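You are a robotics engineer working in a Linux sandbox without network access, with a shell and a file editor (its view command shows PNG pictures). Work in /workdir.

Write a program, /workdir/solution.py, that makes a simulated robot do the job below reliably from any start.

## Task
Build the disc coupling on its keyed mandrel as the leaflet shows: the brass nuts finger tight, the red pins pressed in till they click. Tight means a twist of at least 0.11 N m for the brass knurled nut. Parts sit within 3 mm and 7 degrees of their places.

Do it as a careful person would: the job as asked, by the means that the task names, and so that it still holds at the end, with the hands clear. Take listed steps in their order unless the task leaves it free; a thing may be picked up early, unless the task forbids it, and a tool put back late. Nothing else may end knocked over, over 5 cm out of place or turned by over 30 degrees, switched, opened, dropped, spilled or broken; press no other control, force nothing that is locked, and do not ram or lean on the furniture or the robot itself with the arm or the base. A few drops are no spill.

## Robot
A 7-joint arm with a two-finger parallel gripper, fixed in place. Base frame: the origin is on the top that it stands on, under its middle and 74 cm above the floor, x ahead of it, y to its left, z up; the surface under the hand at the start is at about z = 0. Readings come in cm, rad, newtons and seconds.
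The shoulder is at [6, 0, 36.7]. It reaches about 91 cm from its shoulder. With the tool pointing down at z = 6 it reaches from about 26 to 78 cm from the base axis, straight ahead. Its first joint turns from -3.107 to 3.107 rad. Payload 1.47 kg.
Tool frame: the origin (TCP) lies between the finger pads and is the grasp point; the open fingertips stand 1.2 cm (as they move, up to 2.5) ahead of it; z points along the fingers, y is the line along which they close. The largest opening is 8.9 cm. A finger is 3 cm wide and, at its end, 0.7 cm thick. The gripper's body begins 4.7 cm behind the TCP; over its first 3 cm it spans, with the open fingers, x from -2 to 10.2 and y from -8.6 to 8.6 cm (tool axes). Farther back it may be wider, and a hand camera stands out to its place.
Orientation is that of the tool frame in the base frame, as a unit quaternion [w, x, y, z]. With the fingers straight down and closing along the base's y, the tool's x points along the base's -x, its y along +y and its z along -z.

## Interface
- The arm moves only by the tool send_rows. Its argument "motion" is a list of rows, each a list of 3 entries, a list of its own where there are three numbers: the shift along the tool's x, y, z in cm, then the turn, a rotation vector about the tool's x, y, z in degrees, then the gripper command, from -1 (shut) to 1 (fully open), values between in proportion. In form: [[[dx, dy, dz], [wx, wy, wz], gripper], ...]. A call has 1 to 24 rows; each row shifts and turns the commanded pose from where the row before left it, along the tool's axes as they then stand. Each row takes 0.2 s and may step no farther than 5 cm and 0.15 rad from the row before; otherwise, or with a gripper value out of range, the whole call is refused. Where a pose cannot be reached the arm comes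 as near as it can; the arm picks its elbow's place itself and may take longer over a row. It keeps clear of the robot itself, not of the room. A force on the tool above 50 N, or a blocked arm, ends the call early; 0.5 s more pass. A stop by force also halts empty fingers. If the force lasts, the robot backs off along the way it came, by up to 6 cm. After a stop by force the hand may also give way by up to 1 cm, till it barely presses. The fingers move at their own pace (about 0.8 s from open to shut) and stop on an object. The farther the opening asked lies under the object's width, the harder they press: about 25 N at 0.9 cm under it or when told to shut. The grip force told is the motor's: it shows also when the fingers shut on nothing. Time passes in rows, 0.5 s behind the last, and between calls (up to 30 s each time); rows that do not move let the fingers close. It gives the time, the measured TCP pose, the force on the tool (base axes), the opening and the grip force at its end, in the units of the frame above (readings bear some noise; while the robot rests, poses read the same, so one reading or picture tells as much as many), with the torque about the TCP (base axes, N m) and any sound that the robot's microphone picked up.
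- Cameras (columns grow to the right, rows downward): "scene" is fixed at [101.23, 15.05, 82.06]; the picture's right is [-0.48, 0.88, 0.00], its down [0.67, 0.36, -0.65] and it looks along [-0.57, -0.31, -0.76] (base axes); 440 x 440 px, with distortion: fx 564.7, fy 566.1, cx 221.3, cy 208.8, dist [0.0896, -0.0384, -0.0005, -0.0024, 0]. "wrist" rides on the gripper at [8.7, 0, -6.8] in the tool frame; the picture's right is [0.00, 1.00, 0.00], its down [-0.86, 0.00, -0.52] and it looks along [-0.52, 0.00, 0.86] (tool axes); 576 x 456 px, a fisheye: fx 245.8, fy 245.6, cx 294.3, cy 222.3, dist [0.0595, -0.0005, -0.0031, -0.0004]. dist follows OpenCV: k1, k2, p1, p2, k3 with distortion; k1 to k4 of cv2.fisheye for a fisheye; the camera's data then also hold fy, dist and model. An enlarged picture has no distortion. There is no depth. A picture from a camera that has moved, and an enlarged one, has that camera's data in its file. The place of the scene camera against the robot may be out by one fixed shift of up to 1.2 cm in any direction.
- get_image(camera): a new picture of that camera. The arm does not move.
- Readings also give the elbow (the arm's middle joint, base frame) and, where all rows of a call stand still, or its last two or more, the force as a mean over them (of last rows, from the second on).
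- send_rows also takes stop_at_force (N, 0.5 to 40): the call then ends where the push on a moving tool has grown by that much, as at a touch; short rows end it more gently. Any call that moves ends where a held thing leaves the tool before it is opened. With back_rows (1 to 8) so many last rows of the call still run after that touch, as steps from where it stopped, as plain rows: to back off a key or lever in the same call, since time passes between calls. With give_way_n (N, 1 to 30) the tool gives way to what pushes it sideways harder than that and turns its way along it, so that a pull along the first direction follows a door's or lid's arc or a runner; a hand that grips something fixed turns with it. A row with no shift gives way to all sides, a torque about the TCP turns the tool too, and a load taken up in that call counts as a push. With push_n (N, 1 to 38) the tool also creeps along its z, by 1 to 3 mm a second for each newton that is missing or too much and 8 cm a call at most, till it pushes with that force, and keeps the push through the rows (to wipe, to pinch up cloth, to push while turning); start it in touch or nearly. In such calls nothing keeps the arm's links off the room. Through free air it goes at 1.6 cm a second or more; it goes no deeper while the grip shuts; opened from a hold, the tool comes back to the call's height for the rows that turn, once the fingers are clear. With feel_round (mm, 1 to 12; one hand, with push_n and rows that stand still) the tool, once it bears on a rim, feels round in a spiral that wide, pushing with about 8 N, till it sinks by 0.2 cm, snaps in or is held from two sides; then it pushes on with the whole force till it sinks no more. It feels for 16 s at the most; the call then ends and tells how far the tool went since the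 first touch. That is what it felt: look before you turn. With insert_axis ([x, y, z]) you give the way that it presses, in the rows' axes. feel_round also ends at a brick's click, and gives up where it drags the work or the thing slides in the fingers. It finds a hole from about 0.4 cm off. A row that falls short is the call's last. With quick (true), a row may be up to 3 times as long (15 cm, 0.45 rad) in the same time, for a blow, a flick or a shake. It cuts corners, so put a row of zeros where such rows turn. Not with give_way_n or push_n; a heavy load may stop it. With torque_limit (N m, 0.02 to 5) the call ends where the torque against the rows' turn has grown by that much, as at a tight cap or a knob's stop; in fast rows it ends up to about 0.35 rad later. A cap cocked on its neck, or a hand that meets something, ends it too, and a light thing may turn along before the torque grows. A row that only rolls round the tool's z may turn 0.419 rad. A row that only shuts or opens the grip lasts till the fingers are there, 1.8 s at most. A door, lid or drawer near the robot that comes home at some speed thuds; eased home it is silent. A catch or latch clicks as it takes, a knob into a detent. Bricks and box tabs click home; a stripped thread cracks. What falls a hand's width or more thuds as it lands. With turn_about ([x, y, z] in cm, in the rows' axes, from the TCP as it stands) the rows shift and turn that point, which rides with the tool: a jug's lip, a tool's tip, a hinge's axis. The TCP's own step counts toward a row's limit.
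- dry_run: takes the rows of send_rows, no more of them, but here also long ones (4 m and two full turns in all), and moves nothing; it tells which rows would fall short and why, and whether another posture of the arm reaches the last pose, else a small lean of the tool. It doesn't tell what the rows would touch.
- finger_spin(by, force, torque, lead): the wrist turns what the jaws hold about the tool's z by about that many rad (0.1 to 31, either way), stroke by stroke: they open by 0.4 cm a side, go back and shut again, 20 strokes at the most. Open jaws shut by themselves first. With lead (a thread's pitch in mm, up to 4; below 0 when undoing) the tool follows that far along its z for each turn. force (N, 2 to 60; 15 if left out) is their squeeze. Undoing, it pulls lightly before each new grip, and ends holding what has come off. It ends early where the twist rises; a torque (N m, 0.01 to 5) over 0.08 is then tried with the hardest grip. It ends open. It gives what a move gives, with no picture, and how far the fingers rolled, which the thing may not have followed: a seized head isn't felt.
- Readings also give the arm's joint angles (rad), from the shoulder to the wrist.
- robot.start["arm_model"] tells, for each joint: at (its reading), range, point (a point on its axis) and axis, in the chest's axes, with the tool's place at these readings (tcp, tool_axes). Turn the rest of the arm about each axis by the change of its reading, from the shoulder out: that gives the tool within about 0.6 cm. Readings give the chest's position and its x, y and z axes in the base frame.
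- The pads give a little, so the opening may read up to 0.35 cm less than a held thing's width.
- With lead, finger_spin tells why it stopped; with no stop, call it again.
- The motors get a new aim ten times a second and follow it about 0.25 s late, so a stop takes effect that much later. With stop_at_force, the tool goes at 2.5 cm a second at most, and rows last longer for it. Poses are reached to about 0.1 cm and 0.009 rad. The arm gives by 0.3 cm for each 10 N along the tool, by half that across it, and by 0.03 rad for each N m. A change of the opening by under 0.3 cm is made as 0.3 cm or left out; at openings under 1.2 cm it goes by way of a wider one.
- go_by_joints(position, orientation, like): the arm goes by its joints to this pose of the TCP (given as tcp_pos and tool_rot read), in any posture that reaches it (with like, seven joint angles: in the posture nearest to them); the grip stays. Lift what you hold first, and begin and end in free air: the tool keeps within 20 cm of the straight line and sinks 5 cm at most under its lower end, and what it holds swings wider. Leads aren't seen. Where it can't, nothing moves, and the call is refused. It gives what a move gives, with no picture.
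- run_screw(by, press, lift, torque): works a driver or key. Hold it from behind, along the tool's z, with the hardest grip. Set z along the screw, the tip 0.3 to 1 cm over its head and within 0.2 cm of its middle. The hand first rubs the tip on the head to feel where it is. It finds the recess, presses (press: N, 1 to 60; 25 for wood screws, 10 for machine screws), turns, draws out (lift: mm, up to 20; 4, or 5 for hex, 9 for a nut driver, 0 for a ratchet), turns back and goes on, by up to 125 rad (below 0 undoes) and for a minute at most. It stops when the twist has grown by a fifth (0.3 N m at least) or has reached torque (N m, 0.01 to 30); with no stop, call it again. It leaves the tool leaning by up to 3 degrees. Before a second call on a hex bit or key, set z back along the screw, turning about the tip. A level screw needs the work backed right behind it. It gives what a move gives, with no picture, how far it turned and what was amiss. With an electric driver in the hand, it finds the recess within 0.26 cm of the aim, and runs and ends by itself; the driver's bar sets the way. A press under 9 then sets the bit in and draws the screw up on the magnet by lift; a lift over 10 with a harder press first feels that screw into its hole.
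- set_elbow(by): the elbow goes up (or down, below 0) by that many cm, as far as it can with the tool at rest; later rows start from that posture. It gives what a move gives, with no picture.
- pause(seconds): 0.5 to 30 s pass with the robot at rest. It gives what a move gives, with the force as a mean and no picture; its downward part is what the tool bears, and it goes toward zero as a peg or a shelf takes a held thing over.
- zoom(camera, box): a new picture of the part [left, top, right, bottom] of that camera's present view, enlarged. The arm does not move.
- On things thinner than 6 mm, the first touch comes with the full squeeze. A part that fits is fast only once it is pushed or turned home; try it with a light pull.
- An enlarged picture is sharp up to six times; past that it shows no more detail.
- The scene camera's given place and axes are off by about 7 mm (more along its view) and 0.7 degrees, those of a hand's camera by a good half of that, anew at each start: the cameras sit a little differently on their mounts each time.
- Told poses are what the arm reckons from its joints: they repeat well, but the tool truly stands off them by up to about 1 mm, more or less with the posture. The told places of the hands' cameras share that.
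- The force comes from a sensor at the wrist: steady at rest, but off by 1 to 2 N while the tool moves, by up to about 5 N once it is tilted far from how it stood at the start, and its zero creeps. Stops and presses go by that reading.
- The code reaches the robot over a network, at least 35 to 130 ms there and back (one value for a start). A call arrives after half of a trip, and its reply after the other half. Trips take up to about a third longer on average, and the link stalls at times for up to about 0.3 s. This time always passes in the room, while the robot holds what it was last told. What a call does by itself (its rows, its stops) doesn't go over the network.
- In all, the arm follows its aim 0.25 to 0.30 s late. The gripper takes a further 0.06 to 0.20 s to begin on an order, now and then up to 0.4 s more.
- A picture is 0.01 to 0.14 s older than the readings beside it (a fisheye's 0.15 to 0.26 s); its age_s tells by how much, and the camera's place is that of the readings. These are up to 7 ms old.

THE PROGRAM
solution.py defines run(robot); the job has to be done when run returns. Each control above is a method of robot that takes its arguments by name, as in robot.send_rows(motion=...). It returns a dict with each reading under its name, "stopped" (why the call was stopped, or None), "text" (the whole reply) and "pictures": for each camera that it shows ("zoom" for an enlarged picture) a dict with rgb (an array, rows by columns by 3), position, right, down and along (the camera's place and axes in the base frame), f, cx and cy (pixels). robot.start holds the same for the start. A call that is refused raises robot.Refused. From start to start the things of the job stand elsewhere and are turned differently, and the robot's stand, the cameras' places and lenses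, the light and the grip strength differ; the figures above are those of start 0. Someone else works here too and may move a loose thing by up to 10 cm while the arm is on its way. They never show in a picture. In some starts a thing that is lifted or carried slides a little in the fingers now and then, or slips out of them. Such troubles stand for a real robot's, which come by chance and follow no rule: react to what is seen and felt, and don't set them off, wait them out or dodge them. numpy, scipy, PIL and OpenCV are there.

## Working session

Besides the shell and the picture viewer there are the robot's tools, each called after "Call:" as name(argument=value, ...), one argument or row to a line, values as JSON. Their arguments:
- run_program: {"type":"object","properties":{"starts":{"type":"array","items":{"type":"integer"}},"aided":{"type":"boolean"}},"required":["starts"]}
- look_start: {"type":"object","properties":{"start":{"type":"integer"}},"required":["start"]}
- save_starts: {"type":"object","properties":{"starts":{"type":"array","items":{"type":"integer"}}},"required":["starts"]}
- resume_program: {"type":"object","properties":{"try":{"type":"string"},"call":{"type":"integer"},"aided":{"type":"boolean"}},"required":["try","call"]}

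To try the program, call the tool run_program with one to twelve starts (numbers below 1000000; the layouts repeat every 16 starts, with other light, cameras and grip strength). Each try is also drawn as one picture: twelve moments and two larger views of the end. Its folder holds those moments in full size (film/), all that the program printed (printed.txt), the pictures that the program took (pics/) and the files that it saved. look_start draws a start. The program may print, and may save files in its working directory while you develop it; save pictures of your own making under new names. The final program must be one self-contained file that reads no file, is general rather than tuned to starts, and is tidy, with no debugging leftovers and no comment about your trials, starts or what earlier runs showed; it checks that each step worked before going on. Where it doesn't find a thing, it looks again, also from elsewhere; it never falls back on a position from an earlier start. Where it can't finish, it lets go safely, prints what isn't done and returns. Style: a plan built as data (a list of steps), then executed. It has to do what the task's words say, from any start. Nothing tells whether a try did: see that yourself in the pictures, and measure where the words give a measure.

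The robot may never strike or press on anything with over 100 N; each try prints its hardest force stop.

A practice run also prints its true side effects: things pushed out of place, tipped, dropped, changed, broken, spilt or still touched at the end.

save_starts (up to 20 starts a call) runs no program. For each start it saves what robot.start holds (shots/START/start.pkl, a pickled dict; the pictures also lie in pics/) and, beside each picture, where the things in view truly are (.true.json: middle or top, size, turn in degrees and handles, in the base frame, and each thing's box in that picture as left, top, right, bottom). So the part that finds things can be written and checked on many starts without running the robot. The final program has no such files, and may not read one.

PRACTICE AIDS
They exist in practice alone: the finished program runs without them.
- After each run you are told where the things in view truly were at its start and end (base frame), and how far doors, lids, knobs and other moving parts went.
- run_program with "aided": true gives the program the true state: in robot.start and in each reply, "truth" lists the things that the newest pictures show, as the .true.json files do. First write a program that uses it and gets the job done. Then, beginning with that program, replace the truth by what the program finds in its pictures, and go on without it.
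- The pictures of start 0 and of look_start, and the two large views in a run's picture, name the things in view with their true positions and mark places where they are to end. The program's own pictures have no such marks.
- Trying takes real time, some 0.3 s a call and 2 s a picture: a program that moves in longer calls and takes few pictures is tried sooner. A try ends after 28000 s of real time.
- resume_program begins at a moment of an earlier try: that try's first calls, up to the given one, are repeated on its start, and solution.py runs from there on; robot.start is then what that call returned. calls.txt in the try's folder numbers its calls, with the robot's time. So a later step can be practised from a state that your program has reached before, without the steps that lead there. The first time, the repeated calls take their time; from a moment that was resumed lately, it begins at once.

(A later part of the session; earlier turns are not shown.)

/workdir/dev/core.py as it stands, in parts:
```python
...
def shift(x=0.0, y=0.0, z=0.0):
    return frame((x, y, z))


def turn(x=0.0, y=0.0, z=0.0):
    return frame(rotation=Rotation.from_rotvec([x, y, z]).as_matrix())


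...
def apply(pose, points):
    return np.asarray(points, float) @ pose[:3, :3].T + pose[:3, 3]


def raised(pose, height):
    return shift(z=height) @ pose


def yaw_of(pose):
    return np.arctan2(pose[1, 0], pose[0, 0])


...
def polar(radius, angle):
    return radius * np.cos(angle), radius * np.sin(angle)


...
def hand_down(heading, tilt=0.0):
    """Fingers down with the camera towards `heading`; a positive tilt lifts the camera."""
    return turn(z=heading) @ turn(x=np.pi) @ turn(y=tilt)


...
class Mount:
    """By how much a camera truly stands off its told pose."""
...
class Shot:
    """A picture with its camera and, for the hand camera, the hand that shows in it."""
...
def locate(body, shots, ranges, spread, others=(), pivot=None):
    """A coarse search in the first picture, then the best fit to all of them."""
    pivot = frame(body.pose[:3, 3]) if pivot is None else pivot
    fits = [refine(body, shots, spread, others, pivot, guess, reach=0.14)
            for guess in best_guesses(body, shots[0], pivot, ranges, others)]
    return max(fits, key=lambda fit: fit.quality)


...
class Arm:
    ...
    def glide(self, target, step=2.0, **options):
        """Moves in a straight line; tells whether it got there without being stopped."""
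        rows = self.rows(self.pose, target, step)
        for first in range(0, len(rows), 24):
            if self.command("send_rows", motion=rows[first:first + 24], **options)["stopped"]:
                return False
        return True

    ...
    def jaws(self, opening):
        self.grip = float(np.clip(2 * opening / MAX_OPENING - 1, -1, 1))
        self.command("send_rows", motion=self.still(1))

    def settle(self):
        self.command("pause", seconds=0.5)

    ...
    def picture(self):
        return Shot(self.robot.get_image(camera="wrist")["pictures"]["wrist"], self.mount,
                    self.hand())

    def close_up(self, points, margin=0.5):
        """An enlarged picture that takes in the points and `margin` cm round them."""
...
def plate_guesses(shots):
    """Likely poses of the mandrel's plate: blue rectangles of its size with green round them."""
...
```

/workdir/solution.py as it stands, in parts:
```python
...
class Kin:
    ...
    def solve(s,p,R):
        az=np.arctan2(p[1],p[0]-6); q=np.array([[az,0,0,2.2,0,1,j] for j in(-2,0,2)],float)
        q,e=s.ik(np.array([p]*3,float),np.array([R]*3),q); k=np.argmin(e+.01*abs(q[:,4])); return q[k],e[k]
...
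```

View /workdir/pics/wr.png

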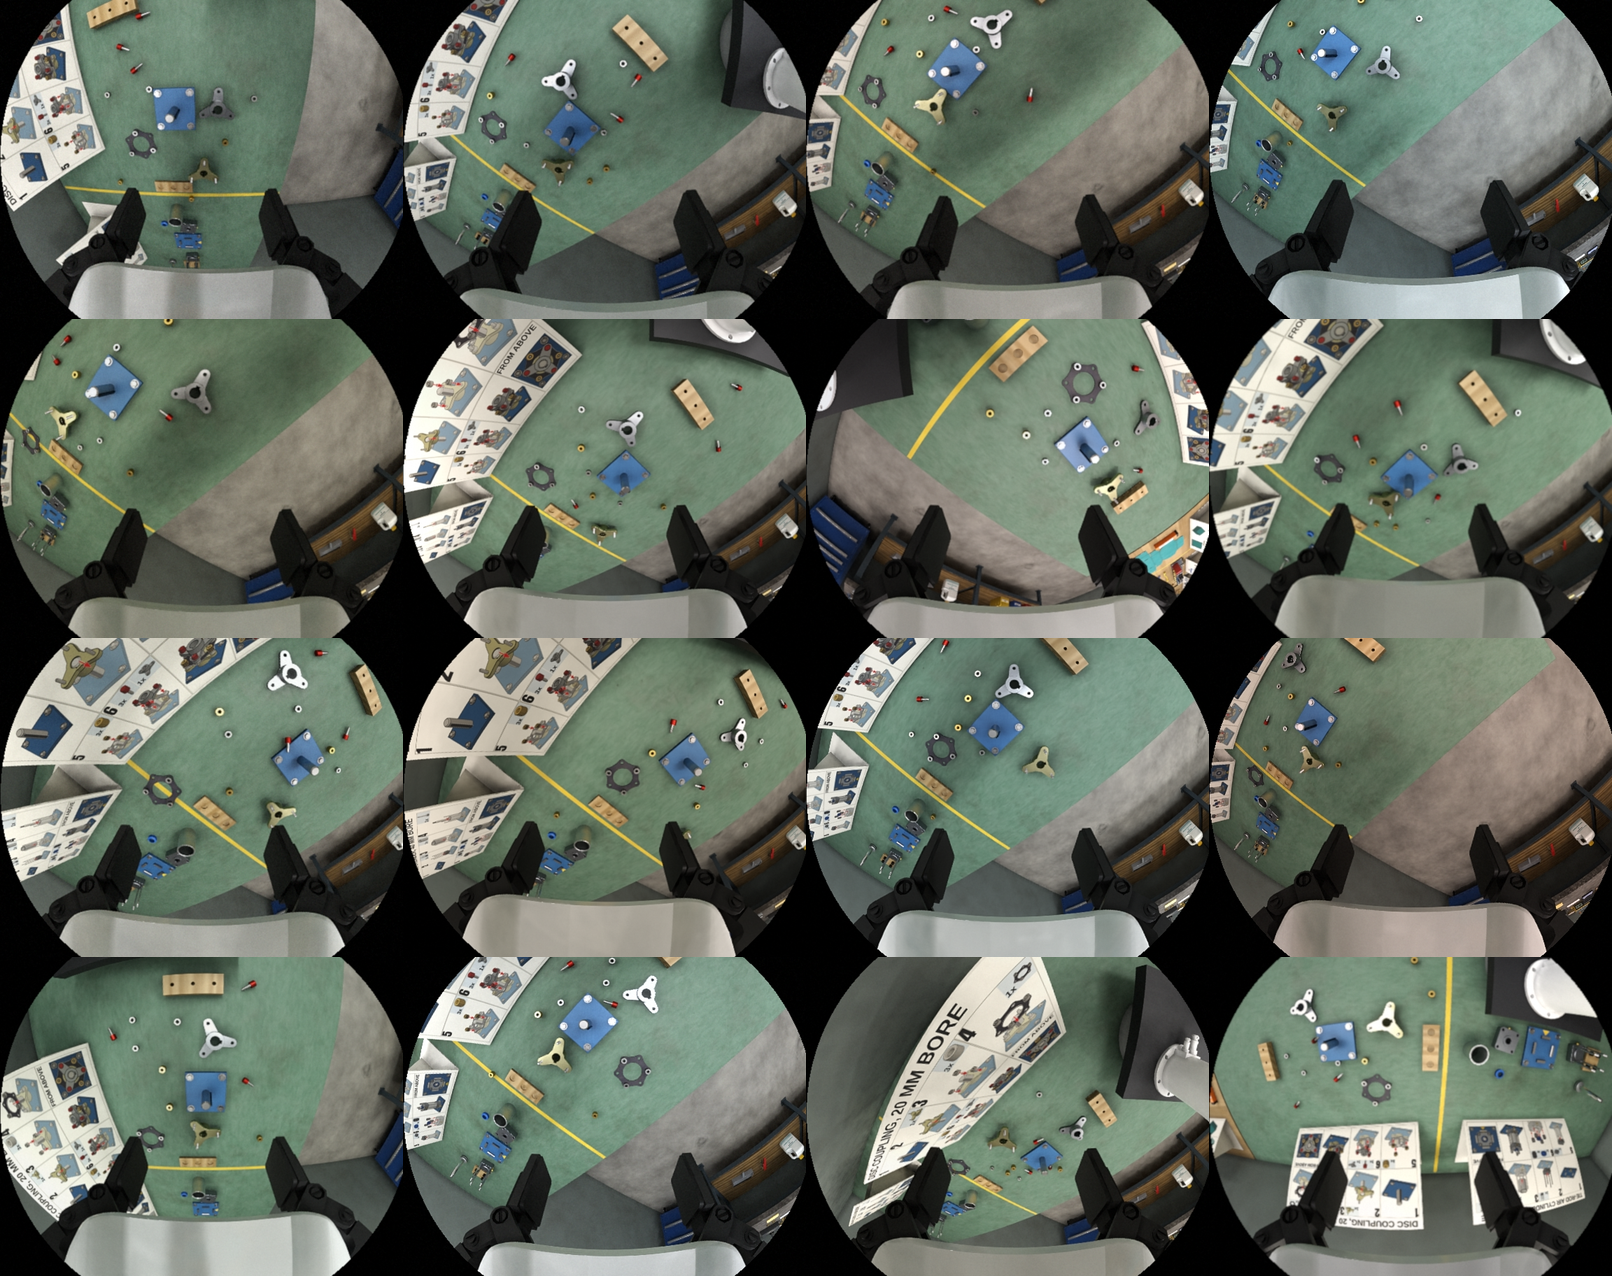

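```bash
cd /workdir; cat > dev/harness.py <<'E'


# ---- development harness (not part of the final program)
import pickle as _pickle, time as _time, traceback as _traceback


class _Logged:
    def __init__(self, robot):
        self._robot, self.start, self.Refused, self.log = robot, robot.start, robot.Refused, []
        self.log.append(("start", {}, robot.start))

    def __getattr__(self, name):
        def call(**arguments):
            try:
                reply = getattr(self._robot, name)(**arguments)
            except self._robot.Refused as refusal:
                self.log.append((name, arguments, {"refused": str(refusal)}))
                print("REFUSED", name, refusal)
                raise
            self.log.append((name, arguments, reply))
            return reply
        return call


def _harness(main):
    def run(robot):
        logged = _Logged(robot)
        began = _time.process_time()
        try:
            main(logged)
        except Exception:
            _traceback.print_exc()
            print(_traceback.format_exc())
        print("cpu", round(_time.process_time() - began, 1), "calls", len(logged.log))
        _pickle.dump(logged.log, open("log.pkl", "wb"))
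    return run
E
cat > dev/t3.py <<'E'


def overlook(arm, place, height):
    away = np.asarray(place[:2]) - arm.model.shoulder[:2]
    bearing, distance = np.arctan2(away[1], away[0]), np.hypot(*away)
    poses, costs = [], []
    for reach, swing in product(np.arange(28, 72, 4), np.arange(-120, 121, 60) * DEG):
        pose = hand_down(bearing + swing, 25 * DEG)
        pose[:2, 3] = arm.model.shoulder[:2] + polar(reach, bearing) - (pose @ arm.camera)[:2, 3]
        poses.append(raised(pose, height))
        costs.append(abs(reach - distance) / 4 + 0.2 * abs(swing))
    joints, strain = arm.model.solve(poses)
    for best in np.argsort(strain + costs)[:4]:
        try:
            arm.swing(poses[best], joints[best])
            arm.settle()
            return
        except Setback as e:
            print('overlook', e)


def main(robot):
    arm = Arm(robot)
    plate = plate_guesses([Shot(robot.start["pictures"][c], Mount()) for c in ("scene", "wrist")])[0]
    if arm.pose[2, 3] < 31:
        arm.glide(raised(arm.pose, 31 - arm.pose[2, 3]))
    overlook(arm, plate[:3, 3], 31)
    shots = [arm.close_up(plate[:3, 3], 10)]
    fits = [locate(Body(SHAPES["mandrel"], plate @ turn(z=yaw)), shots,
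                   {0: (2.5, 0.25), 1: (2.5, 0.25), 5: (15 * DEG, 3 * DEG)}, [3, 3, 0.5, 0.01, 0.01, 1])
            for yaw in (0, np.pi / 2)]
    print([(f.pose[:3, 3].round(2), round(yaw_of(f.pose) / DEG, 1), round(f.quality, 2)) for f in fits])
    plate = max(fits, key=lambda f: f.quality).pose
    plate = shift(*plate[:2, 3]) @ turn(z=yaw_of(plate))
    for x, y in [(-13, 0), (-13, 25), (13, 25), (13, 0), (13, -25), (-13, -25)]:
        place = apply(plate, (x, y, 0))
        overlook(arm, place, 31)
        print(x, y, place.round(1), (arm.pose @ arm.camera)[:3, 3].round(1), arm.joints.round(2))
        arm.picture()
        arm.close_up(place, 20)
    bearing = np.arctan2(plate[1, 3], plate[0, 3] - 6)
    for k, swing in enumerate((0, 2.1, -2.1)):
        pose = shift(*plate[:2, 3], 14) @ hand_down(bearing + swing)
        if k == 0:
            high = raised(pose, 17)
            arm.swing(high, arm.model.solve([high])[0][0])
        arm.swing(pose, arm.model.solve([pose])[0][0])
        arm.settle()
        arm.close_up(apply(plate, [(x, y, 1) for x in (-4.8, 4.8) for y in (-5.2, 5.2)] + [(0, 0, 7.4)]))
    if robot.start["tcp_pos"][2] < 29.5:
        arm.jaws(0)
        for x, y, z in ((0, 0, 7.4), (3.0, 0, 1.0), (0, 0, 0)):
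            pose = plate @ shift(x, y, 12) @ hand_down(np.pi / 2)
            if z == 0:
                break
            joints, strain = arm.model.solve([pose, pose @ turn(z=np.pi)])
            pose = pose @ turn(z=np.pi * strain.argmin())
            if z == 1.0:
                break
            arm.swing(pose, joints[strain.argmin()])
            arm.settle()
            arm.glide(raised(pose, -3.2), step=0.15, stop_at_force=3)
            print('touch', x, y, arm.pose[:3, 3].round(2), arm.pose[2, 3] - 2.4, arm.reply['stopped'])
            arm.glide(pose)


run = _harness(main)
E
cat src/[a-z]_*.py dev/harness.py dev/t3.py > solution.py; python3 -c "import solution"
```

```text
(no output)
```

Call:
run_program(
  starts=[4,6],
  aided=true,
)

```text
start 4: the program ran to its end; ended at 53 s after 43 calls; force stops 0; side effects: none; picture: runs/007_start4/film.png
truly, at the start (base frame, cm): studded hub middle [41.2, -44.5, 2.5], turned 132.0 degrees; bushed flex ring middle [46.5, -62.6, 0.7], turned -113.0 degrees; drilled hub middle [38.1, -12.4, 1.4], turned -117.0 degrees; spacer bush middle [49.6, -42.3, 0.5], turned -160.0 degrees; spacer bush middle [28.9, -28.0, 0.5], turned 147.0 degrees; spacer bush middle [48.2, -35.6, 0.5], turned 42.0 degrees; brass knurled nut middle [56.7, -29.2, 0.8], turned -12.0 degrees; red drive pin middle [43.2, -19.0, 0.7], turned 137.0 degrees; brass knurled nut middle [32.5, -38.4, 0.8], turned 103.0 degrees; red drive pin middle [27.5, -44.6, 0.7], turned -145.0 degrees; brass knurled nut middle [25.3, -17.6, 0.8], turned 25.0 degrees; red drive pin middle [24.3, -41.1, 0.7], turned -66.0 degrees; pin block middle [18.2, -15.1, 1.2], turned 135.0 degrees
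truly, at the end (base frame, cm): studded hub middle [41.2, -44.5, 2.5], turned 132.0 degrees; bushed flex ring middle [46.5, -62.6, 0.7], turned -113.0 degrees; drilled hub middle [38.1, -12.4, 1.4], turned -117.0 degrees; spacer bush middle [49.6, -42.3, 0.5], turned -160.0 degrees; spacer bush middle [28.9, -28.0, 0.5], turned 147.0 degrees; spacer bush middle [48.2, -35.6, 0.5], turned 42.0 degrees; brass knurled nut middle [56.7, -29.2, 0.8], turned -12.0 degrees; red drive pin middle [43.2, -19.0, 0.7], turned 137.0 degrees; brass knurled nut middle [32.5, -38.4, 0.8], turned 103.0 degrees; red drive pin middle [27.5, -44.6, 0.7], turned -145.0 degrees; brass knurled nut middle [25.3, -17.6, 0.8], turned 25.0 degrees; red drive pin middle [24.3, -41.1, 0.7], turned -66.0 degrees; pin block middle [18.2, -15.1, 1.2], turned 135.0 degrees; nut block middle [52.1, -49.0, 0.5], turned 135.0 degrees; leaflet middle [7.7, -48.8, 13.3], turned 143.0 degrees; cylinder barrel middle [59.6, -56.4, 3.2], turned 135.0 degrees
[(array([ 36.74, -30.46,   0.13]), np.float64(44.7), 1.0), (array([ 36.73, -30.46,   0.17]), np.float64(140.6), 0.47)]
-13 0 [ 27.5 -39.6   0. ] [ 26.9 -38.8  40.8] [-1.08 -0.53  0.01  2.74  0.01  0.49 -0.  ]
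-13 25 [  9.9 -21.8   0. ] [ 10.9 -27.6  40.8] [-1.86 -0.81 -0.06  2.8   0.43  1.18 -1.72]
13 25 [28.4 -3.6  0. ] [33.6 -4.4 40.8] [-0.7  -0.81  0.    2.8   0.48  1.2  -1.77]
13 0 [ 46.  -21.3   0. ] [ 44.8 -20.7  40.8] [-0.5  -0.53  0.01  2.75  0.01  0.49 -0.01]
13 -25 [ 63.6 -39.1   0. ] [ 62.3 -38.2  40.8] [-0.55  0.28 -0.05  1.9   0.02  0.53 -0.02]
-13 -25 [ 45.1 -57.4   0. ] [ 44.4 -56.1  40.8] [-0.95  0.28 -0.02  1.9   0.02  0.52 -0.01]
touch 0 0 [ 36.74 -30.48   9.76] 7.359999999999999 stopped in row 17: the force on the tool changed by as much as was asked; the commanded pose now lies on the row's line, as far along as the tool got
cpu 2.1 calls 44

start 6: the program ran to its end; ended at 53 s after 43 calls; force stops 0; side effects: none; picture: runs/007_start6/film.png
truly, at the start (base frame, cm): studded hub middle [36.9, 63.5, 2.5], turned -175.0 degrees; bushed flex ring middle [12.5, 53.3, 0.7], turned -57.0 degrees; drilled hub middle [19.0, 70.6, 1.4], turned 59.0 degrees; spacer bush middle [24.9, 63.5, 0.5], turned -154.0 degrees; spacer bush middle [30.2, 46.3, 0.5], turned -133.0 degrees; spacer bush middle [19.1, 46.0, 0.5], turned -93.0 degrees; brass knurled nut middle [23.7, 41.7, 0.8], turned 176.0 degrees; red drive pin middle [32.3, 73.1, 0.7], turned -5.0 degrees; brass knurled nut middle [-7.4, 57.3, 0.8], turned 124.0 degrees; red drive pin middle [7.3, 65.9, 0.7], turned 93.0 degrees; brass knurled nut middle [19.1, 34.4, 0.8], turned 6.0 degrees; red drive pin middle [50.2, 67.4, 0.7], turned -65.0 degrees; nut block middle [7.6, 39.8, 0.5], turned 45.0 degrees; cylinder barrel middle [0.1, 32.4, 3.2], turned 45.0 degrees; front cap middle [-3.3, 23.8, 1.6], turned 33.0 degrees; blue wiper ring middle [-10.5, 30.3, 0.5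], turned -135.0 degrees
truly, at the end (base frame, cm): studded hub middle [36.9, 63.5, 2.5], turned -175.0 degrees; bushed flex ring middle [12.5, 53.3, 0.7], turned -57.0 degrees; drilled hub middle [19.0, 70.6, 1.4], turned 59.0 degrees; spacer bush middle [24.9, 63.5, 0.5], turned -154.0 degrees; spacer bush middle [30.2, 46.3, 0.5], turned -133.0 degrees; brass knurled nut middle [23.7, 41.7, 0.8], turned 176.0 degrees; red drive pin middle [32.3, 73.1, 0.7], turned -5.0 degrees; brass knurled nut middle [-7.4, 57.3, 0.8], turned 124.0 degrees; red drive pin middle [7.3, 65.9, 0.7], turned 93.0 degrees; brass knurled nut middle [19.1, 34.4, 0.8], turned 6.0 degrees; red drive pin middle [50.2, 67.4, 0.7], turned -65.0 degrees; pin block middle [41.5, 73.8, 1.2], turned 45.0 degrees; nut block middle [7.6, 39.8, 0.5], turned 45.0 degrees; cylinder barrel middle [0.1, 32.4, 3.2], turned 45.0 degrees; leaflet middle [6.9, 86.7, 13.3], turned 39.0 degrees; front cap middle [-3.3, 23.8, 1.6], turned 33.0 degrees
[(array([26.54, 55.07,  0.49]), np.float64(135.0), 1.0), (array([26.54, 55.06,  0.52]), np.float64(-140.9), 0.46)]
-13 0 [35.7 45.9  0. ] [36.4 47.1 40.8] [ 0.88 -0.09  0.12  2.36  0.02  0.44 -0.02]
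-13 25 [18.1 28.2  0. ] [18.5 29.5 40.8] [ 1.56 -0.65  0.05  2.71 -0.46  1.08  1.7 ]
13 25 [-0.3 46.6  0. ] [-0.5 47.6 40.7] [ 1.68 -0.37  0.02  2.63  0.02  0.45 -0.02]
13 0 [17.3 64.3  0. ] [17.  63.  40.8] [ 1.38  0.15  0.02  2.07 -0.01  0.48  0.01]
13 -25 [35.  81.9  0. ] [28.6 64.1 40.9] [ 1.26  0.28 -0.03  1.9   0.02  0.53 -0.01]
-13 -25 [53.4 63.6  0. ] [46.6 54.5 40.8] [ 0.9   0.28  0.03  1.9  -0.02  0.53  0.01]
touch 0 0 [26.56 55.07  9.76] 7.359999999999999 stopped in row 18: the force on the tool changed by as much as was asked; the commanded pose now lies on the row's line, as far along as the tool got
cpu 2.2 calls 44
```

Call:
run_program(
  starts=[0,1,2,3,5,7,8],
  aided=true,
)

```text
start 0: the program ran to its end; ended at 42 s after 38 calls; force stops 0; side effects: none; picture: runs/008_start0/film.png
truly, at the start (base frame, cm): studded hub middle [63.6, -8.5, 2.5], turned 88.0 degrees; bushed flex ring middle [57.0, -25.6, 0.7], turned -80.0 degrees; drilled hub middle [47.5, -6.1, 1.4], turned 27.0 degrees; spacer bush middle [42.7, -32.2, 0.5], turned 118.0 degrees; spacer bush middle [44.6, 3.2, 0.5], turned -95.0 degrees; spacer bush middle [42.3, -21.0, 0.5], turned 80.0 degrees; brass knurled nut middle [76.4, -12.6, 0.8], turned -104.0 degrees; red drive pin middle [32.2, -26.3, 0.7], turned 155.0 degrees; brass knurled nut middle [70.0, -35.3, 0.8], turned 101.0 degrees; red drive pin middle [25.3, -21.2, 0.7], turned 12.0 degrees; brass knurled nut middle [56.0, -3.0, 0.8], turned -37.0 degrees; red drive pin middle [37.1, -23.4, 0.7], turned 121.0 degrees; nut block middle [71.5, -17.8, 0.5], turned -180.0 degrees; pin block middle [23.2, -28.3, 1.2], turned -170.0 degrees
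truly, at the end (base frame, cm): studded hub middle [63.6, -8.5, 2.5], turned 88.0 degrees; bushed flex ring middle [57.0, -25.6, 0.7], turned -80.0 degrees; drilled hub middle [47.5, -6.1, 1.4], turned 27.0 degrees; spacer bush middle [42.7, -32.2, 0.5], turned 118.0 degrees; spacer bush middle [44.6, 3.2, 0.5], turned -95.0 degrees; spacer bush middle [42.3, -21.0, 0.5], turned 80.0 degrees; brass knurled nut middle [76.4, -12.6, 0.8], turned -104.0 degrees; red drive pin middle [32.2, -26.3, 0.7], turned 155.0 degrees; brass knurled nut middle [70.0, -35.3, 0.8], turned 101.0 degrees; red drive pin middle [25.3, -21.2, 0.7], turned 12.0 degrees; brass knurled nut middle [56.0, -3.0, 0.8], turned -37.0 degrees; red drive pin middle [37.1, -23.4, 0.7], turned 121.0 degrees; nut block middle [71.5, -17.8, 0.5], turned -180.0 degrees; pin block middle [23.2, -28.3, 1.2], turned -170.0 degrees; leaflet middle [38.2, -49.0, 13.3], turned -174.0 degrees; cylinder barrel middle [82.0, -17.8, 3.2], turned -180.0 degrees
[(array([ 47.46, -15.02,  -0.85]), np.float64(90.0), 0.99), (array([ 47.46, -15.02,  -0.75]), np.float64(174.0), 0.47)]
-13 0 [ 47.5 -28.    0. ] [ 49.1 -29.1  40.7] [-0.57 -0.22 -0.02  2.5  -0.01  0.43  0.01]
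REFUSED go_by_joints it found no way there; nothing moved
overlook go_by_joints was refused: it found no way there; nothing moved
-13 25 [ 22.5 -28.    0. ] [ 22.2 -27.6  40.7] [-0.6  -0.65  0.    2.71 -0.49  1.1   1.72]
13 25 [22.5 -2.   0. ] [33.7 -3.4 40.8] [-0.64 -0.81 -0.01  2.8   0.46  1.2  -1.76]
13 0 [47.5 -2.   0. ] [46.  -1.9 40.7] [-0.04 -0.72 -0.    2.86  0.    0.56 -0.  ]
13 -25 [72.5 -2.   0. ] [74.  -2.1 40.7] [-0.04  0.28  0.    1.9  -0.    0.52  0.  ]
-13 -25 [ 72.5 -28.    0. ] [ 68.7 -26.4  40.7] [-0.39  0.28 -0.01  1.9  -0.    0.53  0.  ]
cpu 2.0 calls 39

start 1: the program ran to its end; ended at 42 s after 37 calls; force stops 0; side effects: none; picture: runs/008_start1/film.png
truly, at the start (base frame, cm): studded hub middle [32.5, -49.4, 2.5], turned 148.0 degrees; bushed flex ring middle [21.4, -66.1, 0.7], turned -47.0 degrees; drilled hub middle [10.5, -44.5, 1.4], turned -121.0 degrees; spacer bush middle [8.2, -32.5, 0.5], turned 69.0 degrees; spacer bush middle [23.6, -36.6, 0.5], turned -132.0 degrees; spacer bush middle [26.6, -56.8, 0.5], turned 15.0 degrees; brass knurled nut middle [33.7, -36.2, 0.8], turned 47.0 degrees; red drive pin middle [11.8, -29.8, 0.7], turned -123.0 degrees; brass knurled nut middle [38.2, -40.8, 0.8], turned -30.0 degrees; red drive pin middle [5.5, -57.0, 0.7], turned -51.0 degrees; brass knurled nut middle [12.8, -63.6, 0.8], turned 4.0 degrees; red drive pin middle [19.8, -33.7, 0.7], turned -127.0 degrees; pin block middle [4.0, -29.2, 1.2], turned 135.0 degrees
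truly, at the end (base frame, cm): studded hub middle [32.5, -49.4, 2.5], turned 148.0 degrees; bushed flex ring middle [21.4, -66.1, 0.7], turned -47.0 degrees; drilled hub middle [10.5, -44.5, 1.4], turned -121.0 degrees; spacer bush middle [8.2, -32.5, 0.5], turned 69.0 degrees; spacer bush middle [23.6, -36.6, 0.5], turned -132.0 degrees; spacer bush middle [26.6, -56.8, 0.5], turned 15.0 degrees; brass knurled nut middle [33.7, -36.2, 0.8], turned 47.0 degrees; red drive pin middle [11.8, -29.8, 0.7], turned -123.0 degrees; brass knurled nut middle [38.2, -40.8, 0.8], turned -30.0 degrees; red drive pin middle [5.5, -57.0, 0.7], turned -51.0 degrees; brass knurled nut middle [12.8, -63.6, 0.8], turned 4.0 degrees; red drive pin middle [19.8, -33.7, 0.7], turned -127.0 degrees; nut block middle [38.0, -63.1, 0.5], turned 135.0 degrees; pin block middle [4.0, -29.2, 1.2], turned 135.0 degrees; leaflet middle [-0.2, -71.9, 13.3], turned 141.0 degrees; cylinder barrel middle [45.4, -70.6, 3.2], turned 135.0 degrees
[(array([ 22.77, -44.7 ,   0.99]), np.float64(45.3), 0.93), (array([ 22.8 , -44.77,   0.5 ]), np.float64(141.0), 0.31)]
-13 0 [ 13.6 -53.9   0. ] [ 13.8 -55.4  40.7] [-1.38 -0.09 -0.06  2.37 -0.    0.44  0.  ]
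-13 25 [ -4.2 -36.4   0. ] [ -4.7 -38.5  40.7] [-1.82 -0.72 -0.03  2.86 -0.04  0.56  0.03]
13 25 [ 14.1 -17.9   0. ] [ 17.6 -25.6  40.7] [-0.62 -0.81  0.    2.8  -0.47  1.2   1.76]
13 0 [ 31.9 -35.5   0. ] [ 32.  -35.6  40.7] [-0.92 -0.53 -0.02  2.74 -0.02  0.49  0.01]
13 -25 [ 49.7 -53.    0. ] [ 49.3 -52.5  40.8] [-0.87  0.28 -0.02  1.9   0.01  0.52 -0.  ]
-13 -25 [ 31.4 -71.5   0. ] [ 28.8 -64.1  40.8] [-1.2   0.28 -0.03  1.9   0.02  0.52 -0.01]
cpu 2.0 calls 38

start 2: the program ran to its end; ended at 41 s after 37 calls; force stops 0; side effects: none; picture: runs/008_start2/film.png
truly, at the start (base frame, cm): studded hub middle [43.8, -28.0, 2.5], turned 48.0 degrees; bushed flex ring middle [39.1, -47.8, 0.7], turned -23.0 degrees; drilled hub middle [27.7, -14.1, 1.4], turned -140.0 degrees; spacer bush middle [47.0, -19.5, 0.5], turned 64.0 degrees; spacer bush middle [24.9, -27.9, 0.5], turned -75.0 degrees; spacer bush middle [33.0, -18.3, 0.5], turned -111.0 degrees; brass knurled nut middle [23.0, -39.7, 0.8], turned -128.0 degrees; red drive pin middle [43.0, -6.9, 0.7], turned 125.0 degrees; brass knurled nut middle [63.9, -34.1, 0.8], turned -142.0 degrees; red drive pin middle [30.2, -40.0, 0.7], turned -64.0 degrees; brass knurled nut middle [32.5, -31.0, 0.8], turned 148.0 degrees; red drive pin middle [24.1, -23.4, 0.7], turned 57.0 degrees; pin block middle [18.2, -8.0, 1.2], turned 135.0 degrees
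truly, at the end (base frame, cm): studded hub middle [43.8, -28.0, 2.5], turned 48.0 degrees; bushed flex ring middle [39.1, -47.8, 0.7], turned -23.0 degrees; drilled hub middle [27.7, -14.1, 1.4], turned -140.0 degrees; spacer bush middle [47.0, -19.5, 0.5], turned 64.0 degrees; spacer bush middle [24.9, -27.9, 0.5], turned -75.0 degrees; spacer bush middle [33.0, -18.3, 0.5], turned -111.0 degrees; brass knurled nut middle [23.0, -39.7, 0.8], turned -128.0 degrees; red drive pin middle [43.0, -6.9, 0.7], turned 125.0 degrees; brass knurled nut middle [63.9, -34.1, 0.8], turned -142.0 degrees; red drive pin middle [30.2, -40.0, 0.7], turned -64.0 degrees; brass knurled nut middle [32.5, -31.0, 0.8], turned 148.0 degrees; red drive pin middle [24.1, -23.4, 0.7], turned 57.0 degrees; pin block middle [18.2, -8.0, 1.2], turned 135.0 degrees; nut block middle [52.1, -41.9, 0.5], turned 135.0 degrees; leaflet middle [16.0, -53.2, 13.3], turned 139.0 degrees; cylinder barrel middle [59.6, -49.3, 3.2], turned 135.0 degrees
[(array([ 36.18, -23.  ,  -0.43]), np.float64(45.6), 0.97), (array([ 36.18, -22.99,  -0.33]), np.float64(141.5), 0.46)]
-13 0 [ 27.1 -32.3   0. ] [ 27.9 -33.5  40.8] [-0.98 -0.72 -0.01  2.86 -0.02  0.56  0.01]
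-13 25 [  9.2 -14.8   0. ] [ 12.  -27.4  40.7] [-1.82 -0.82 -0.06  2.8   0.43  1.18 -1.72]
13 25 [27.4  3.8  0. ] [33.6  4.8 40.7] [-0.35 -0.81 -0.01  2.8   0.46  1.2  -1.75]
13 0 [ 45.3 -13.7   0. ] [ 43.8 -13.2  40.8] [-0.33 -0.72  0.    2.86 -0.01  0.56  0.01]
13 -25 [ 63.1 -31.2   0. ] [ 62.2 -30.6  40.8] [-0.51  0.16  0.01  2.07  0.    0.49 -0.  ]
-13 -25 [ 44.9 -49.8   0. ] [ 45.4 -50.3  40.9] [-0.88  0.15 -0.03  2.07  0.01  0.48 -0.01]
cpu 1.8 calls 38

start 3: the program ran to its end; ended at 46 s after 38 calls; force stops 0; side effects: none; picture: runs/008_start3/film.png
truly, at the start (base frame, cm): studded hub middle [55.7, -22.3, 2.5], turned 141.0 degrees; bushed flex ring middle [40.5, -41.4, 0.7], turned -121.0 degrees; drilled hub middle [43.7, -7.0, 1.4], turned -101.0 degrees; spacer bush middle [27.8, -5.3, 0.5], turned 170.0 degrees; spacer bush middle [34.7, -22.3, 0.5], turned 138.0 degrees; spacer bush middle [33.6, 1.1, 0.5], turned 162.0 degrees; brass knurled nut middle [28.4, -12.0, 0.8], turned -27.0 degrees; red drive pin middle [39.4, -29.0, 0.7], turned -65.0 degrees; brass knurled nut middle [30.6, -31.4, 0.8], turned 17.0 degrees; red drive pin middle [26.0, -17.5, 0.7], turned 57.0 degrees; brass knurled nut middle [65.3, -40.5, 0.8], turned 90.0 degrees; red drive pin middle [19.4, -17.8, 0.7], turned -8.0 degrees
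truly, at the end (base frame, cm): studded hub middle [55.7, -22.3, 2.5], turned 141.0 degrees; bushed flex ring middle [40.5, -41.4, 0.7], turned -121.0 degrees; drilled hub middle [43.7, -7.0, 1.4], turned -101.0 degrees; spacer bush middle [27.8, -5.3, 0.5], turned 170.0 degrees; spacer bush middle [34.7, -22.3, 0.5], turned 138.0 degrees; spacer bush middle [33.6, 1.1, 0.5], turned 162.0 degrees; brass knurled nut middle [28.4, -12.0, 0.8], turned -27.0 degrees; red drive pin middle [39.4, -29.0, 0.7], turned -65.0 degrees; brass knurled nut middle [30.6, -31.4, 0.8], turned 17.0 degrees; red drive pin middle [26.0, -17.5, 0.7], turned 57.0 degrees; brass knurled nut middle [65.3, -40.5, 0.8], turned 90.0 degrees; red drive pin middle [19.4, -17.8, 0.7], turned -8.0 degrees; nut block middle [55.7, -38.4, 0.5], turned 135.0 degrees; pin block middle [21.7, -4.4, 1.2], turned 135.0 degrees; leaflet middle [16.3, -43.3, 13.3], turned 138.0 degrees; cylinder barrel middle [63.1, -45.8, 3.2], turned 135.0 degrees
[(array([ 41.28, -20.02,   0.41]), np.float64(140.4), 0.47), (array([ 41.29, -20.01,   0.38]), np.float64(-135.4), 1.0)]
-13 0 [ 50.6 -10.9   0. ] [ 48.7 -10.4  40.8] [-0.24 -0.53  0.    2.75 -0.01  0.49  0.01]
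-13 25 [ 68.1 -28.7   0. ] [ 67.7 -28.4  40.8] [-0.42  0.28 -0.01  1.9   0.    0.53  0.  ]
13 25 [ 49.6 -46.9   0. ] [ 49.5 -46.8  40.8] [-0.78  0.16 -0.04  2.07  0.01  0.48 -0.  ]
13 0 [ 32.  -29.1   0. ] [ 32.6 -29.8  40.8] [-0.84 -0.72 -0.    2.86  0.    0.56 -0.  ]
REFUSED go_by_joints it found no way there; nothing moved
overlook go_by_joints was refused: it found no way there; nothing moved
13 -25 [ 14.5 -11.3   0. ] [ 22.8 -22.5  40.7] [-0.38 -0.81 -0.02  2.79 -0.48  1.21  1.76]
-13 -25 [33.   6.9  0. ] [33.2  6.9 40.7] [-0.26 -0.81 -0.01  2.8   0.46  1.19 -1.75]
cpu 2.1 calls 39

start 5: the program ran to its end; ended at 43 s after 37 calls; force stops 0; side effects: none; picture: runs/008_start5/film.png
truly, at the start (base frame, cm): studded hub middle [64.7, -21.2, 2.5], turned 13.0 degrees; bushed flex ring middle [44.8, -38.7, 0.7], turned 149.0 degrees; drilled hub middle [31.2, -16.7, 1.4], turned -11.0 degrees; spacer bush middle [53.5, -16.8, 0.5], turned 166.0 degrees; spacer bush middle [43.2, -25.2, 0.5], turned 87.0 degrees; spacer bush middle [27.1, -25.7, 0.5], turned -66.0 degrees; brass knurled nut middle [50.4, -24.5, 0.8], turned -5.0 degrees; red drive pin middle [53.6, -30.1, 0.7], turned -71.0 degrees; brass knurled nut middle [55.0, -3.7, 0.8], turned 83.0 degrees; red drive pin middle [35.1, 8.7, 0.7], turned -160.0 degrees; brass knurled nut middle [36.1, -26.4, 0.8], turned -149.0 degrees; red drive pin middle [19.4, 10.4, 0.7], turned -101.0 degrees; leaflet middle [22.7, -47.1, 13.3], turned 133.0 degrees; pin block middle [25.2, -0.9, 1.2], turned 135.0 degrees
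truly, at the end (base frame, cm): studded hub middle [64.7, -21.2, 2.5], turned 13.0 degrees; bushed flex ring middle [44.8, -38.7, 0.7], turned 149.0 degrees; drilled hub middle [31.2, -16.7, 1.4], turned -11.0 degrees; spacer bush middle [53.5, -16.8, 0.5], turned 166.0 degrees; spacer bush middle [43.2, -25.2, 0.5], turned 87.0 degrees; spacer bush middle [27.1, -25.7, 0.5], turned -66.0 degrees; brass knurled nut middle [50.4, -24.5, 0.8], turned -5.0 degrees; red drive pin middle [53.6, -30.1, 0.7], turned -71.0 degrees; brass knurled nut middle [55.0, -3.7, 0.8], turned 83.0 degrees; red drive pin middle [35.1, 8.7, 0.7], turned -160.0 degrees; brass knurled nut middle [36.1, -26.4, 0.8], turned -149.0 degrees; red drive pin middle [19.4, 10.4, 0.7], turned -101.0 degrees; pin block middle [25.2, -0.9, 1.2], turned 135.0 degrees; nut block middle [59.2, -34.8, 0.5], turned 135.0 degrees; cylinder barrel middle [66.6, -42.3, 3.2], turned 135.0 degrees; leaflet middle [22.7, -47.1, 13.3], turned 133.0 degrees
[(array([ 44.02, -15.9 ,  -0.21]), np.float64(45.5), 1.0), (array([ 44.02, -15.9 ,  -0.14]), np.float64(129.6), 0.48)]
-13 0 [ 34.9 -25.2   0. ] [ 36.2 -26.3  40.8] [-0.72 -0.72  0.    2.86  0.    0.56 -0.  ]
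-13 25 [17.1 -7.7  0. ] [ 29.1 -16.   40.7] [-0.1  -0.82  0.02  2.8  -0.46  1.19  1.74]
13 25 [35.3 10.9  0. ] [36.  11.1 40.8] [ 0.78 -0.65  0.02  2.71 -0.48  1.09  1.7 ]
13 0 [53.1 -6.6  0. ] [53.6 -6.7 40.8] [-0.14 -0.37 -0.    2.62  0.    0.45 -0.  ]
13 -25 [ 71.  -24.1   0. ] [ 69.7 -23.6  40.8] [-0.34  0.28 -0.02  1.9   0.    0.52  0.  ]
-13 -25 [ 52.8 -42.7   0. ] [ 53.3 -43.   40.8] [-0.72  0.16 -0.02  2.07  0.    0.48  0.  ]
cpu 2.0 calls 38

start 7: the program ran to its end; ended at 54 s after 43 calls; force stops 0; side effects: none; picture: runs/008_start7/film.png
truly, at the start (base frame, cm): studded hub middle [46.9, -33.5, 2.5], turned 161.0 degrees; bushed flex ring middle [38.6, -47.3, 0.7], turned -177.0 degrees; drilled hub middle [36.8, -13.9, 1.4], turned 168.0 degrees; spacer bush middle [23.8, -2.6, 0.5], turned 78.0 degrees; spacer bush middle [32.8, -23.3, 0.5], turned 9.0 degrees; spacer bush middle [55.7, -21.5, 0.5], turned 58.0 degrees; brass knurled nut middle [56.8, -36.8, 0.8], turned -158.0 degrees; red drive pin middle [24.3, -28.5, 0.7], turned 109.0 degrees; brass knurled nut middle [36.1, -34.9, 0.8], turned 134.0 degrees; red drive pin middle [47.5, -19.6, 0.7], turned -22.0 degrees; brass knurled nut middle [58.1, -31.0, 0.8], turned 89.0 degrees; red drive pin middle [31.4, -38.1, 0.7], turned 12.0 degrees; pin block middle [21.7, -11.5, 1.2], turned 135.0 degrees; leaflet middle [14.9, -53.1, 13.3], turned 133.0 degrees; nut block middle [55.7, -45.4, 0.5], turned 135.0 degrees
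truly, at the end (base frame, cm): studded hub middle [46.9, -33.5, 2.5], turned 161.0 degrees; bushed flex ring middle [38.6, -47.3, 0.7], turned -177.0 degrees; drilled hub middle [36.8, -13.9, 1.4], turned 168.0 degrees; spacer bush middle [23.8, -2.6, 0.5], turned 78.0 degrees; spacer bush middle [32.8, -23.3, 0.5], turned 9.0 degrees; spacer bush middle [55.7, -21.5, 0.5], turned 58.0 degrees; brass knurled nut middle [56.8, -36.8, 0.8], turned -158.0 degrees; red drive pin middle [24.3, -28.5, 0.7], turned 109.0 degrees; brass knurled nut middle [36.1, -34.9, 0.8], turned 134.0 degrees; red drive pin middle [47.5, -19.6, 0.7], turned -22.0 degrees; brass knurled nut middle [58.1, -31.0, 0.8], turned 89.0 degrees; red drive pin middle [31.4, -38.1, 0.7], turned 12.0 degrees; pin block middle [21.7, -11.5, 1.2], turned 135.0 degrees; nut block middle [55.7, -45.4, 0.5], turned 135.0 degrees; cylinder barrel middle [63.1, -52.9, 3.2], turned 135.0 degrees; leaflet middle [14.9, -53.1, 13.3], turned 133.0 degrees
[(array([ 40.53, -26.32,  -0.35]), np.float64(45.0), 0.56), (array([ 40.46, -26.3 ,  -0.54]), np.float64(129.3), 0.36)]
-13 0 [ 31.3 -35.5   0. ] [ 31.5 -35.8  40.6] [-0.96 -0.53  0.01  2.75  0.01  0.48 -0.01]
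-13 25 [ 13.7 -17.8   0. ] [ 17.1 -25.8  40.6] [-0.64 -0.81  0.    2.8  -0.47  1.2   1.76]
13 25 [32.   0.5  0. ] [34.   0.6 40.6] [ 0.51 -0.82  0.04  2.8  -0.44  1.19  1.74]
13 0 [ 49.7 -17.1   0. ] [ 50.7 -17.5  40.5] [-0.36 -0.37 -0.01  2.63 -0.01  0.45  0.01]
13 -25 [ 67.4 -34.8   0. ] [ 65.2 -33.5  40.6] [-0.5   0.28 -0.02  1.9   0.    0.52  0.  ]
-13 -25 [ 49.  -53.2   0. ] [ 49.  -52.8  40.6] [-0.87  0.28 -0.02  1.89  0.    0.53  0.  ]
touch 0 0 [ 40.54 -26.32   9.78] 7.379999999999999 stopped in row 17: the force on the tool changed by as much as was asked; the commanded pose now lies on the row's line, as far along as the tool got
cpu 2.2 calls 44

start 8: the program ran to its end; ended at 52 s after 43 calls; force stops 0; side effects: none; picture: runs/008_start8/film.png
truly, at the start (base frame, cm): studded hub middle [57.2, -12.8, 2.5], turned 134.0 degrees; bushed flex ring middle [52.6, -40.5, 0.7], turned -123.0 degrees; drilled hub middle [27.3, -15.6, 1.4], turned 41.0 degrees; spacer bush middle [39.4, -25.9, 0.5], turned 102.0 degrees; spacer bush middle [33.1, -11.8, 0.5], turned 46.0 degrees; spacer bush middle [46.0, 3.3, 0.5], turned 179.0 degrees; brass knurled nut middle [34.9, -27.7, 0.8], turned -55.0 degrees; red drive pin middle [36.4, 2.8, 0.7], turned -100.0 degrees; brass knurled nut middle [52.3, -24.8, 0.8], turned 179.0 degrees; red drive pin middle [40.8, -13.0, 1.2], turned -141.0 degrees; brass knurled nut middle [40.9, -1.2, 0.8], turned -150.0 degrees; red drive pin middle [20.4, -7.3, 0.7], turned 107.0 degrees; leaflet middle [24.6, -38.7, 13.3], turned 130.0 degrees; nut block middle [59.2, -27.8, 0.5], turned 135.0 degrees; cylinder barrel middle [66.6, -35.2, 3.2], turned 135.0 degrees; blue wiper ring middle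 [68.7, -45.8, 0.5], turned -45.0 degrees
truly, at the end (base frame, cm): studded hub middle [57.2, -12.8, 2.5], turned 134.0 degrees; drilled hub middle [27.3, -15.6, 1.4], turned 41.0 degrees; spacer bush middle [39.4, -25.9, 0.5], turned 102.0 degrees; spacer bush middle [33.1, -11.8, 0.5], turned 46.0 degrees; spacer bush middle [46.0, 3.3, 0.5], turned 179.0 degrees; brass knurled nut middle [34.9, -27.7, 0.8], turned -55.0 degrees; red drive pin middle [36.4, 2.8, 0.7], turned -100.0 degrees; brass knurled nut middle [52.3, -24.8, 0.8], turned 179.0 degrees; red drive pin middle [40.8, -13.0, 1.2], turned -141.0 degrees; brass knurled nut middle [40.9, -1.2, 0.8], turned -150.0 degrees; red drive pin middle [20.4, -7.3, 0.7], turned 107.0 degrees; pin block middle [25.2, 6.2, 1.2], turned 135.0 degrees; nut block middle [59.2, -27.8, 0.5], turned 135.0 degrees; leaflet middle [24.6, -38.7, 13.3], turned 130.0 degrees; cylinder barrel middle [66.6, -35.2, 3.2], turned 135.0 degrees; front cap middle [75.2, -38.6, 1.6], turned 123.0 degrees
[(array([44.2 , -8.69,  0.08]), np.float64(129.2), 0.47), (array([ 4.42e+01, -8.69e+00,  1.00e-02]), np.float64(-135.0), 0.96)]
-13 0 [53.4  0.5  0. ] [53.9  0.5 40.8] [ 0.01 -0.37 -0.    2.63 -0.    0.44  0.01]
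-13 25 [ 71.1 -17.2   0. ] [ 71.8 -17.3  40.8] [-0.25  0.28 -0.01  1.9   0.    0.53  0.  ]
13 25 [ 52.7 -35.6   0. ] [ 53.9 -36.3  40.8] [-0.6   0.04 -0.05  2.22  0.    0.45 -0.  ]
13 0 [ 35.  -17.9   0. ] [ 36.6 -18.9  40.8] [-0.91 -0.5  -0.02  2.62  0.5   1.02 -1.69]
13 -25 [17.3 -0.2  0. ] [34.  -0.5 40.8] [-0.56 -0.81  0.01  2.8   0.48  1.21 -1.77]
-13 -25 [35.7 18.2  0. ] [36.7 18.8 40.8] [ 0.17 -0.5   0.    2.62  0.52  1.02 -1.7 ]
touch 0 0 [44.23 -8.74  9.78] 7.379999999999999 stopped in row 18: the force on the tool changed by as much as was asked; the commanded pose now lies on the row's line, as far along as the tool got
cpu 2.1 calls 44
```

```bash
cd /workdir; sed -i 's/^        print(x, y, place.*$//; s/< 29.5:/< 0:/' dev/t3.py; cat src/[a-z]_*.py dev/harness.py dev/t3.py > solution.py; python3 -c "import solution"
```

```text
(no output)
```

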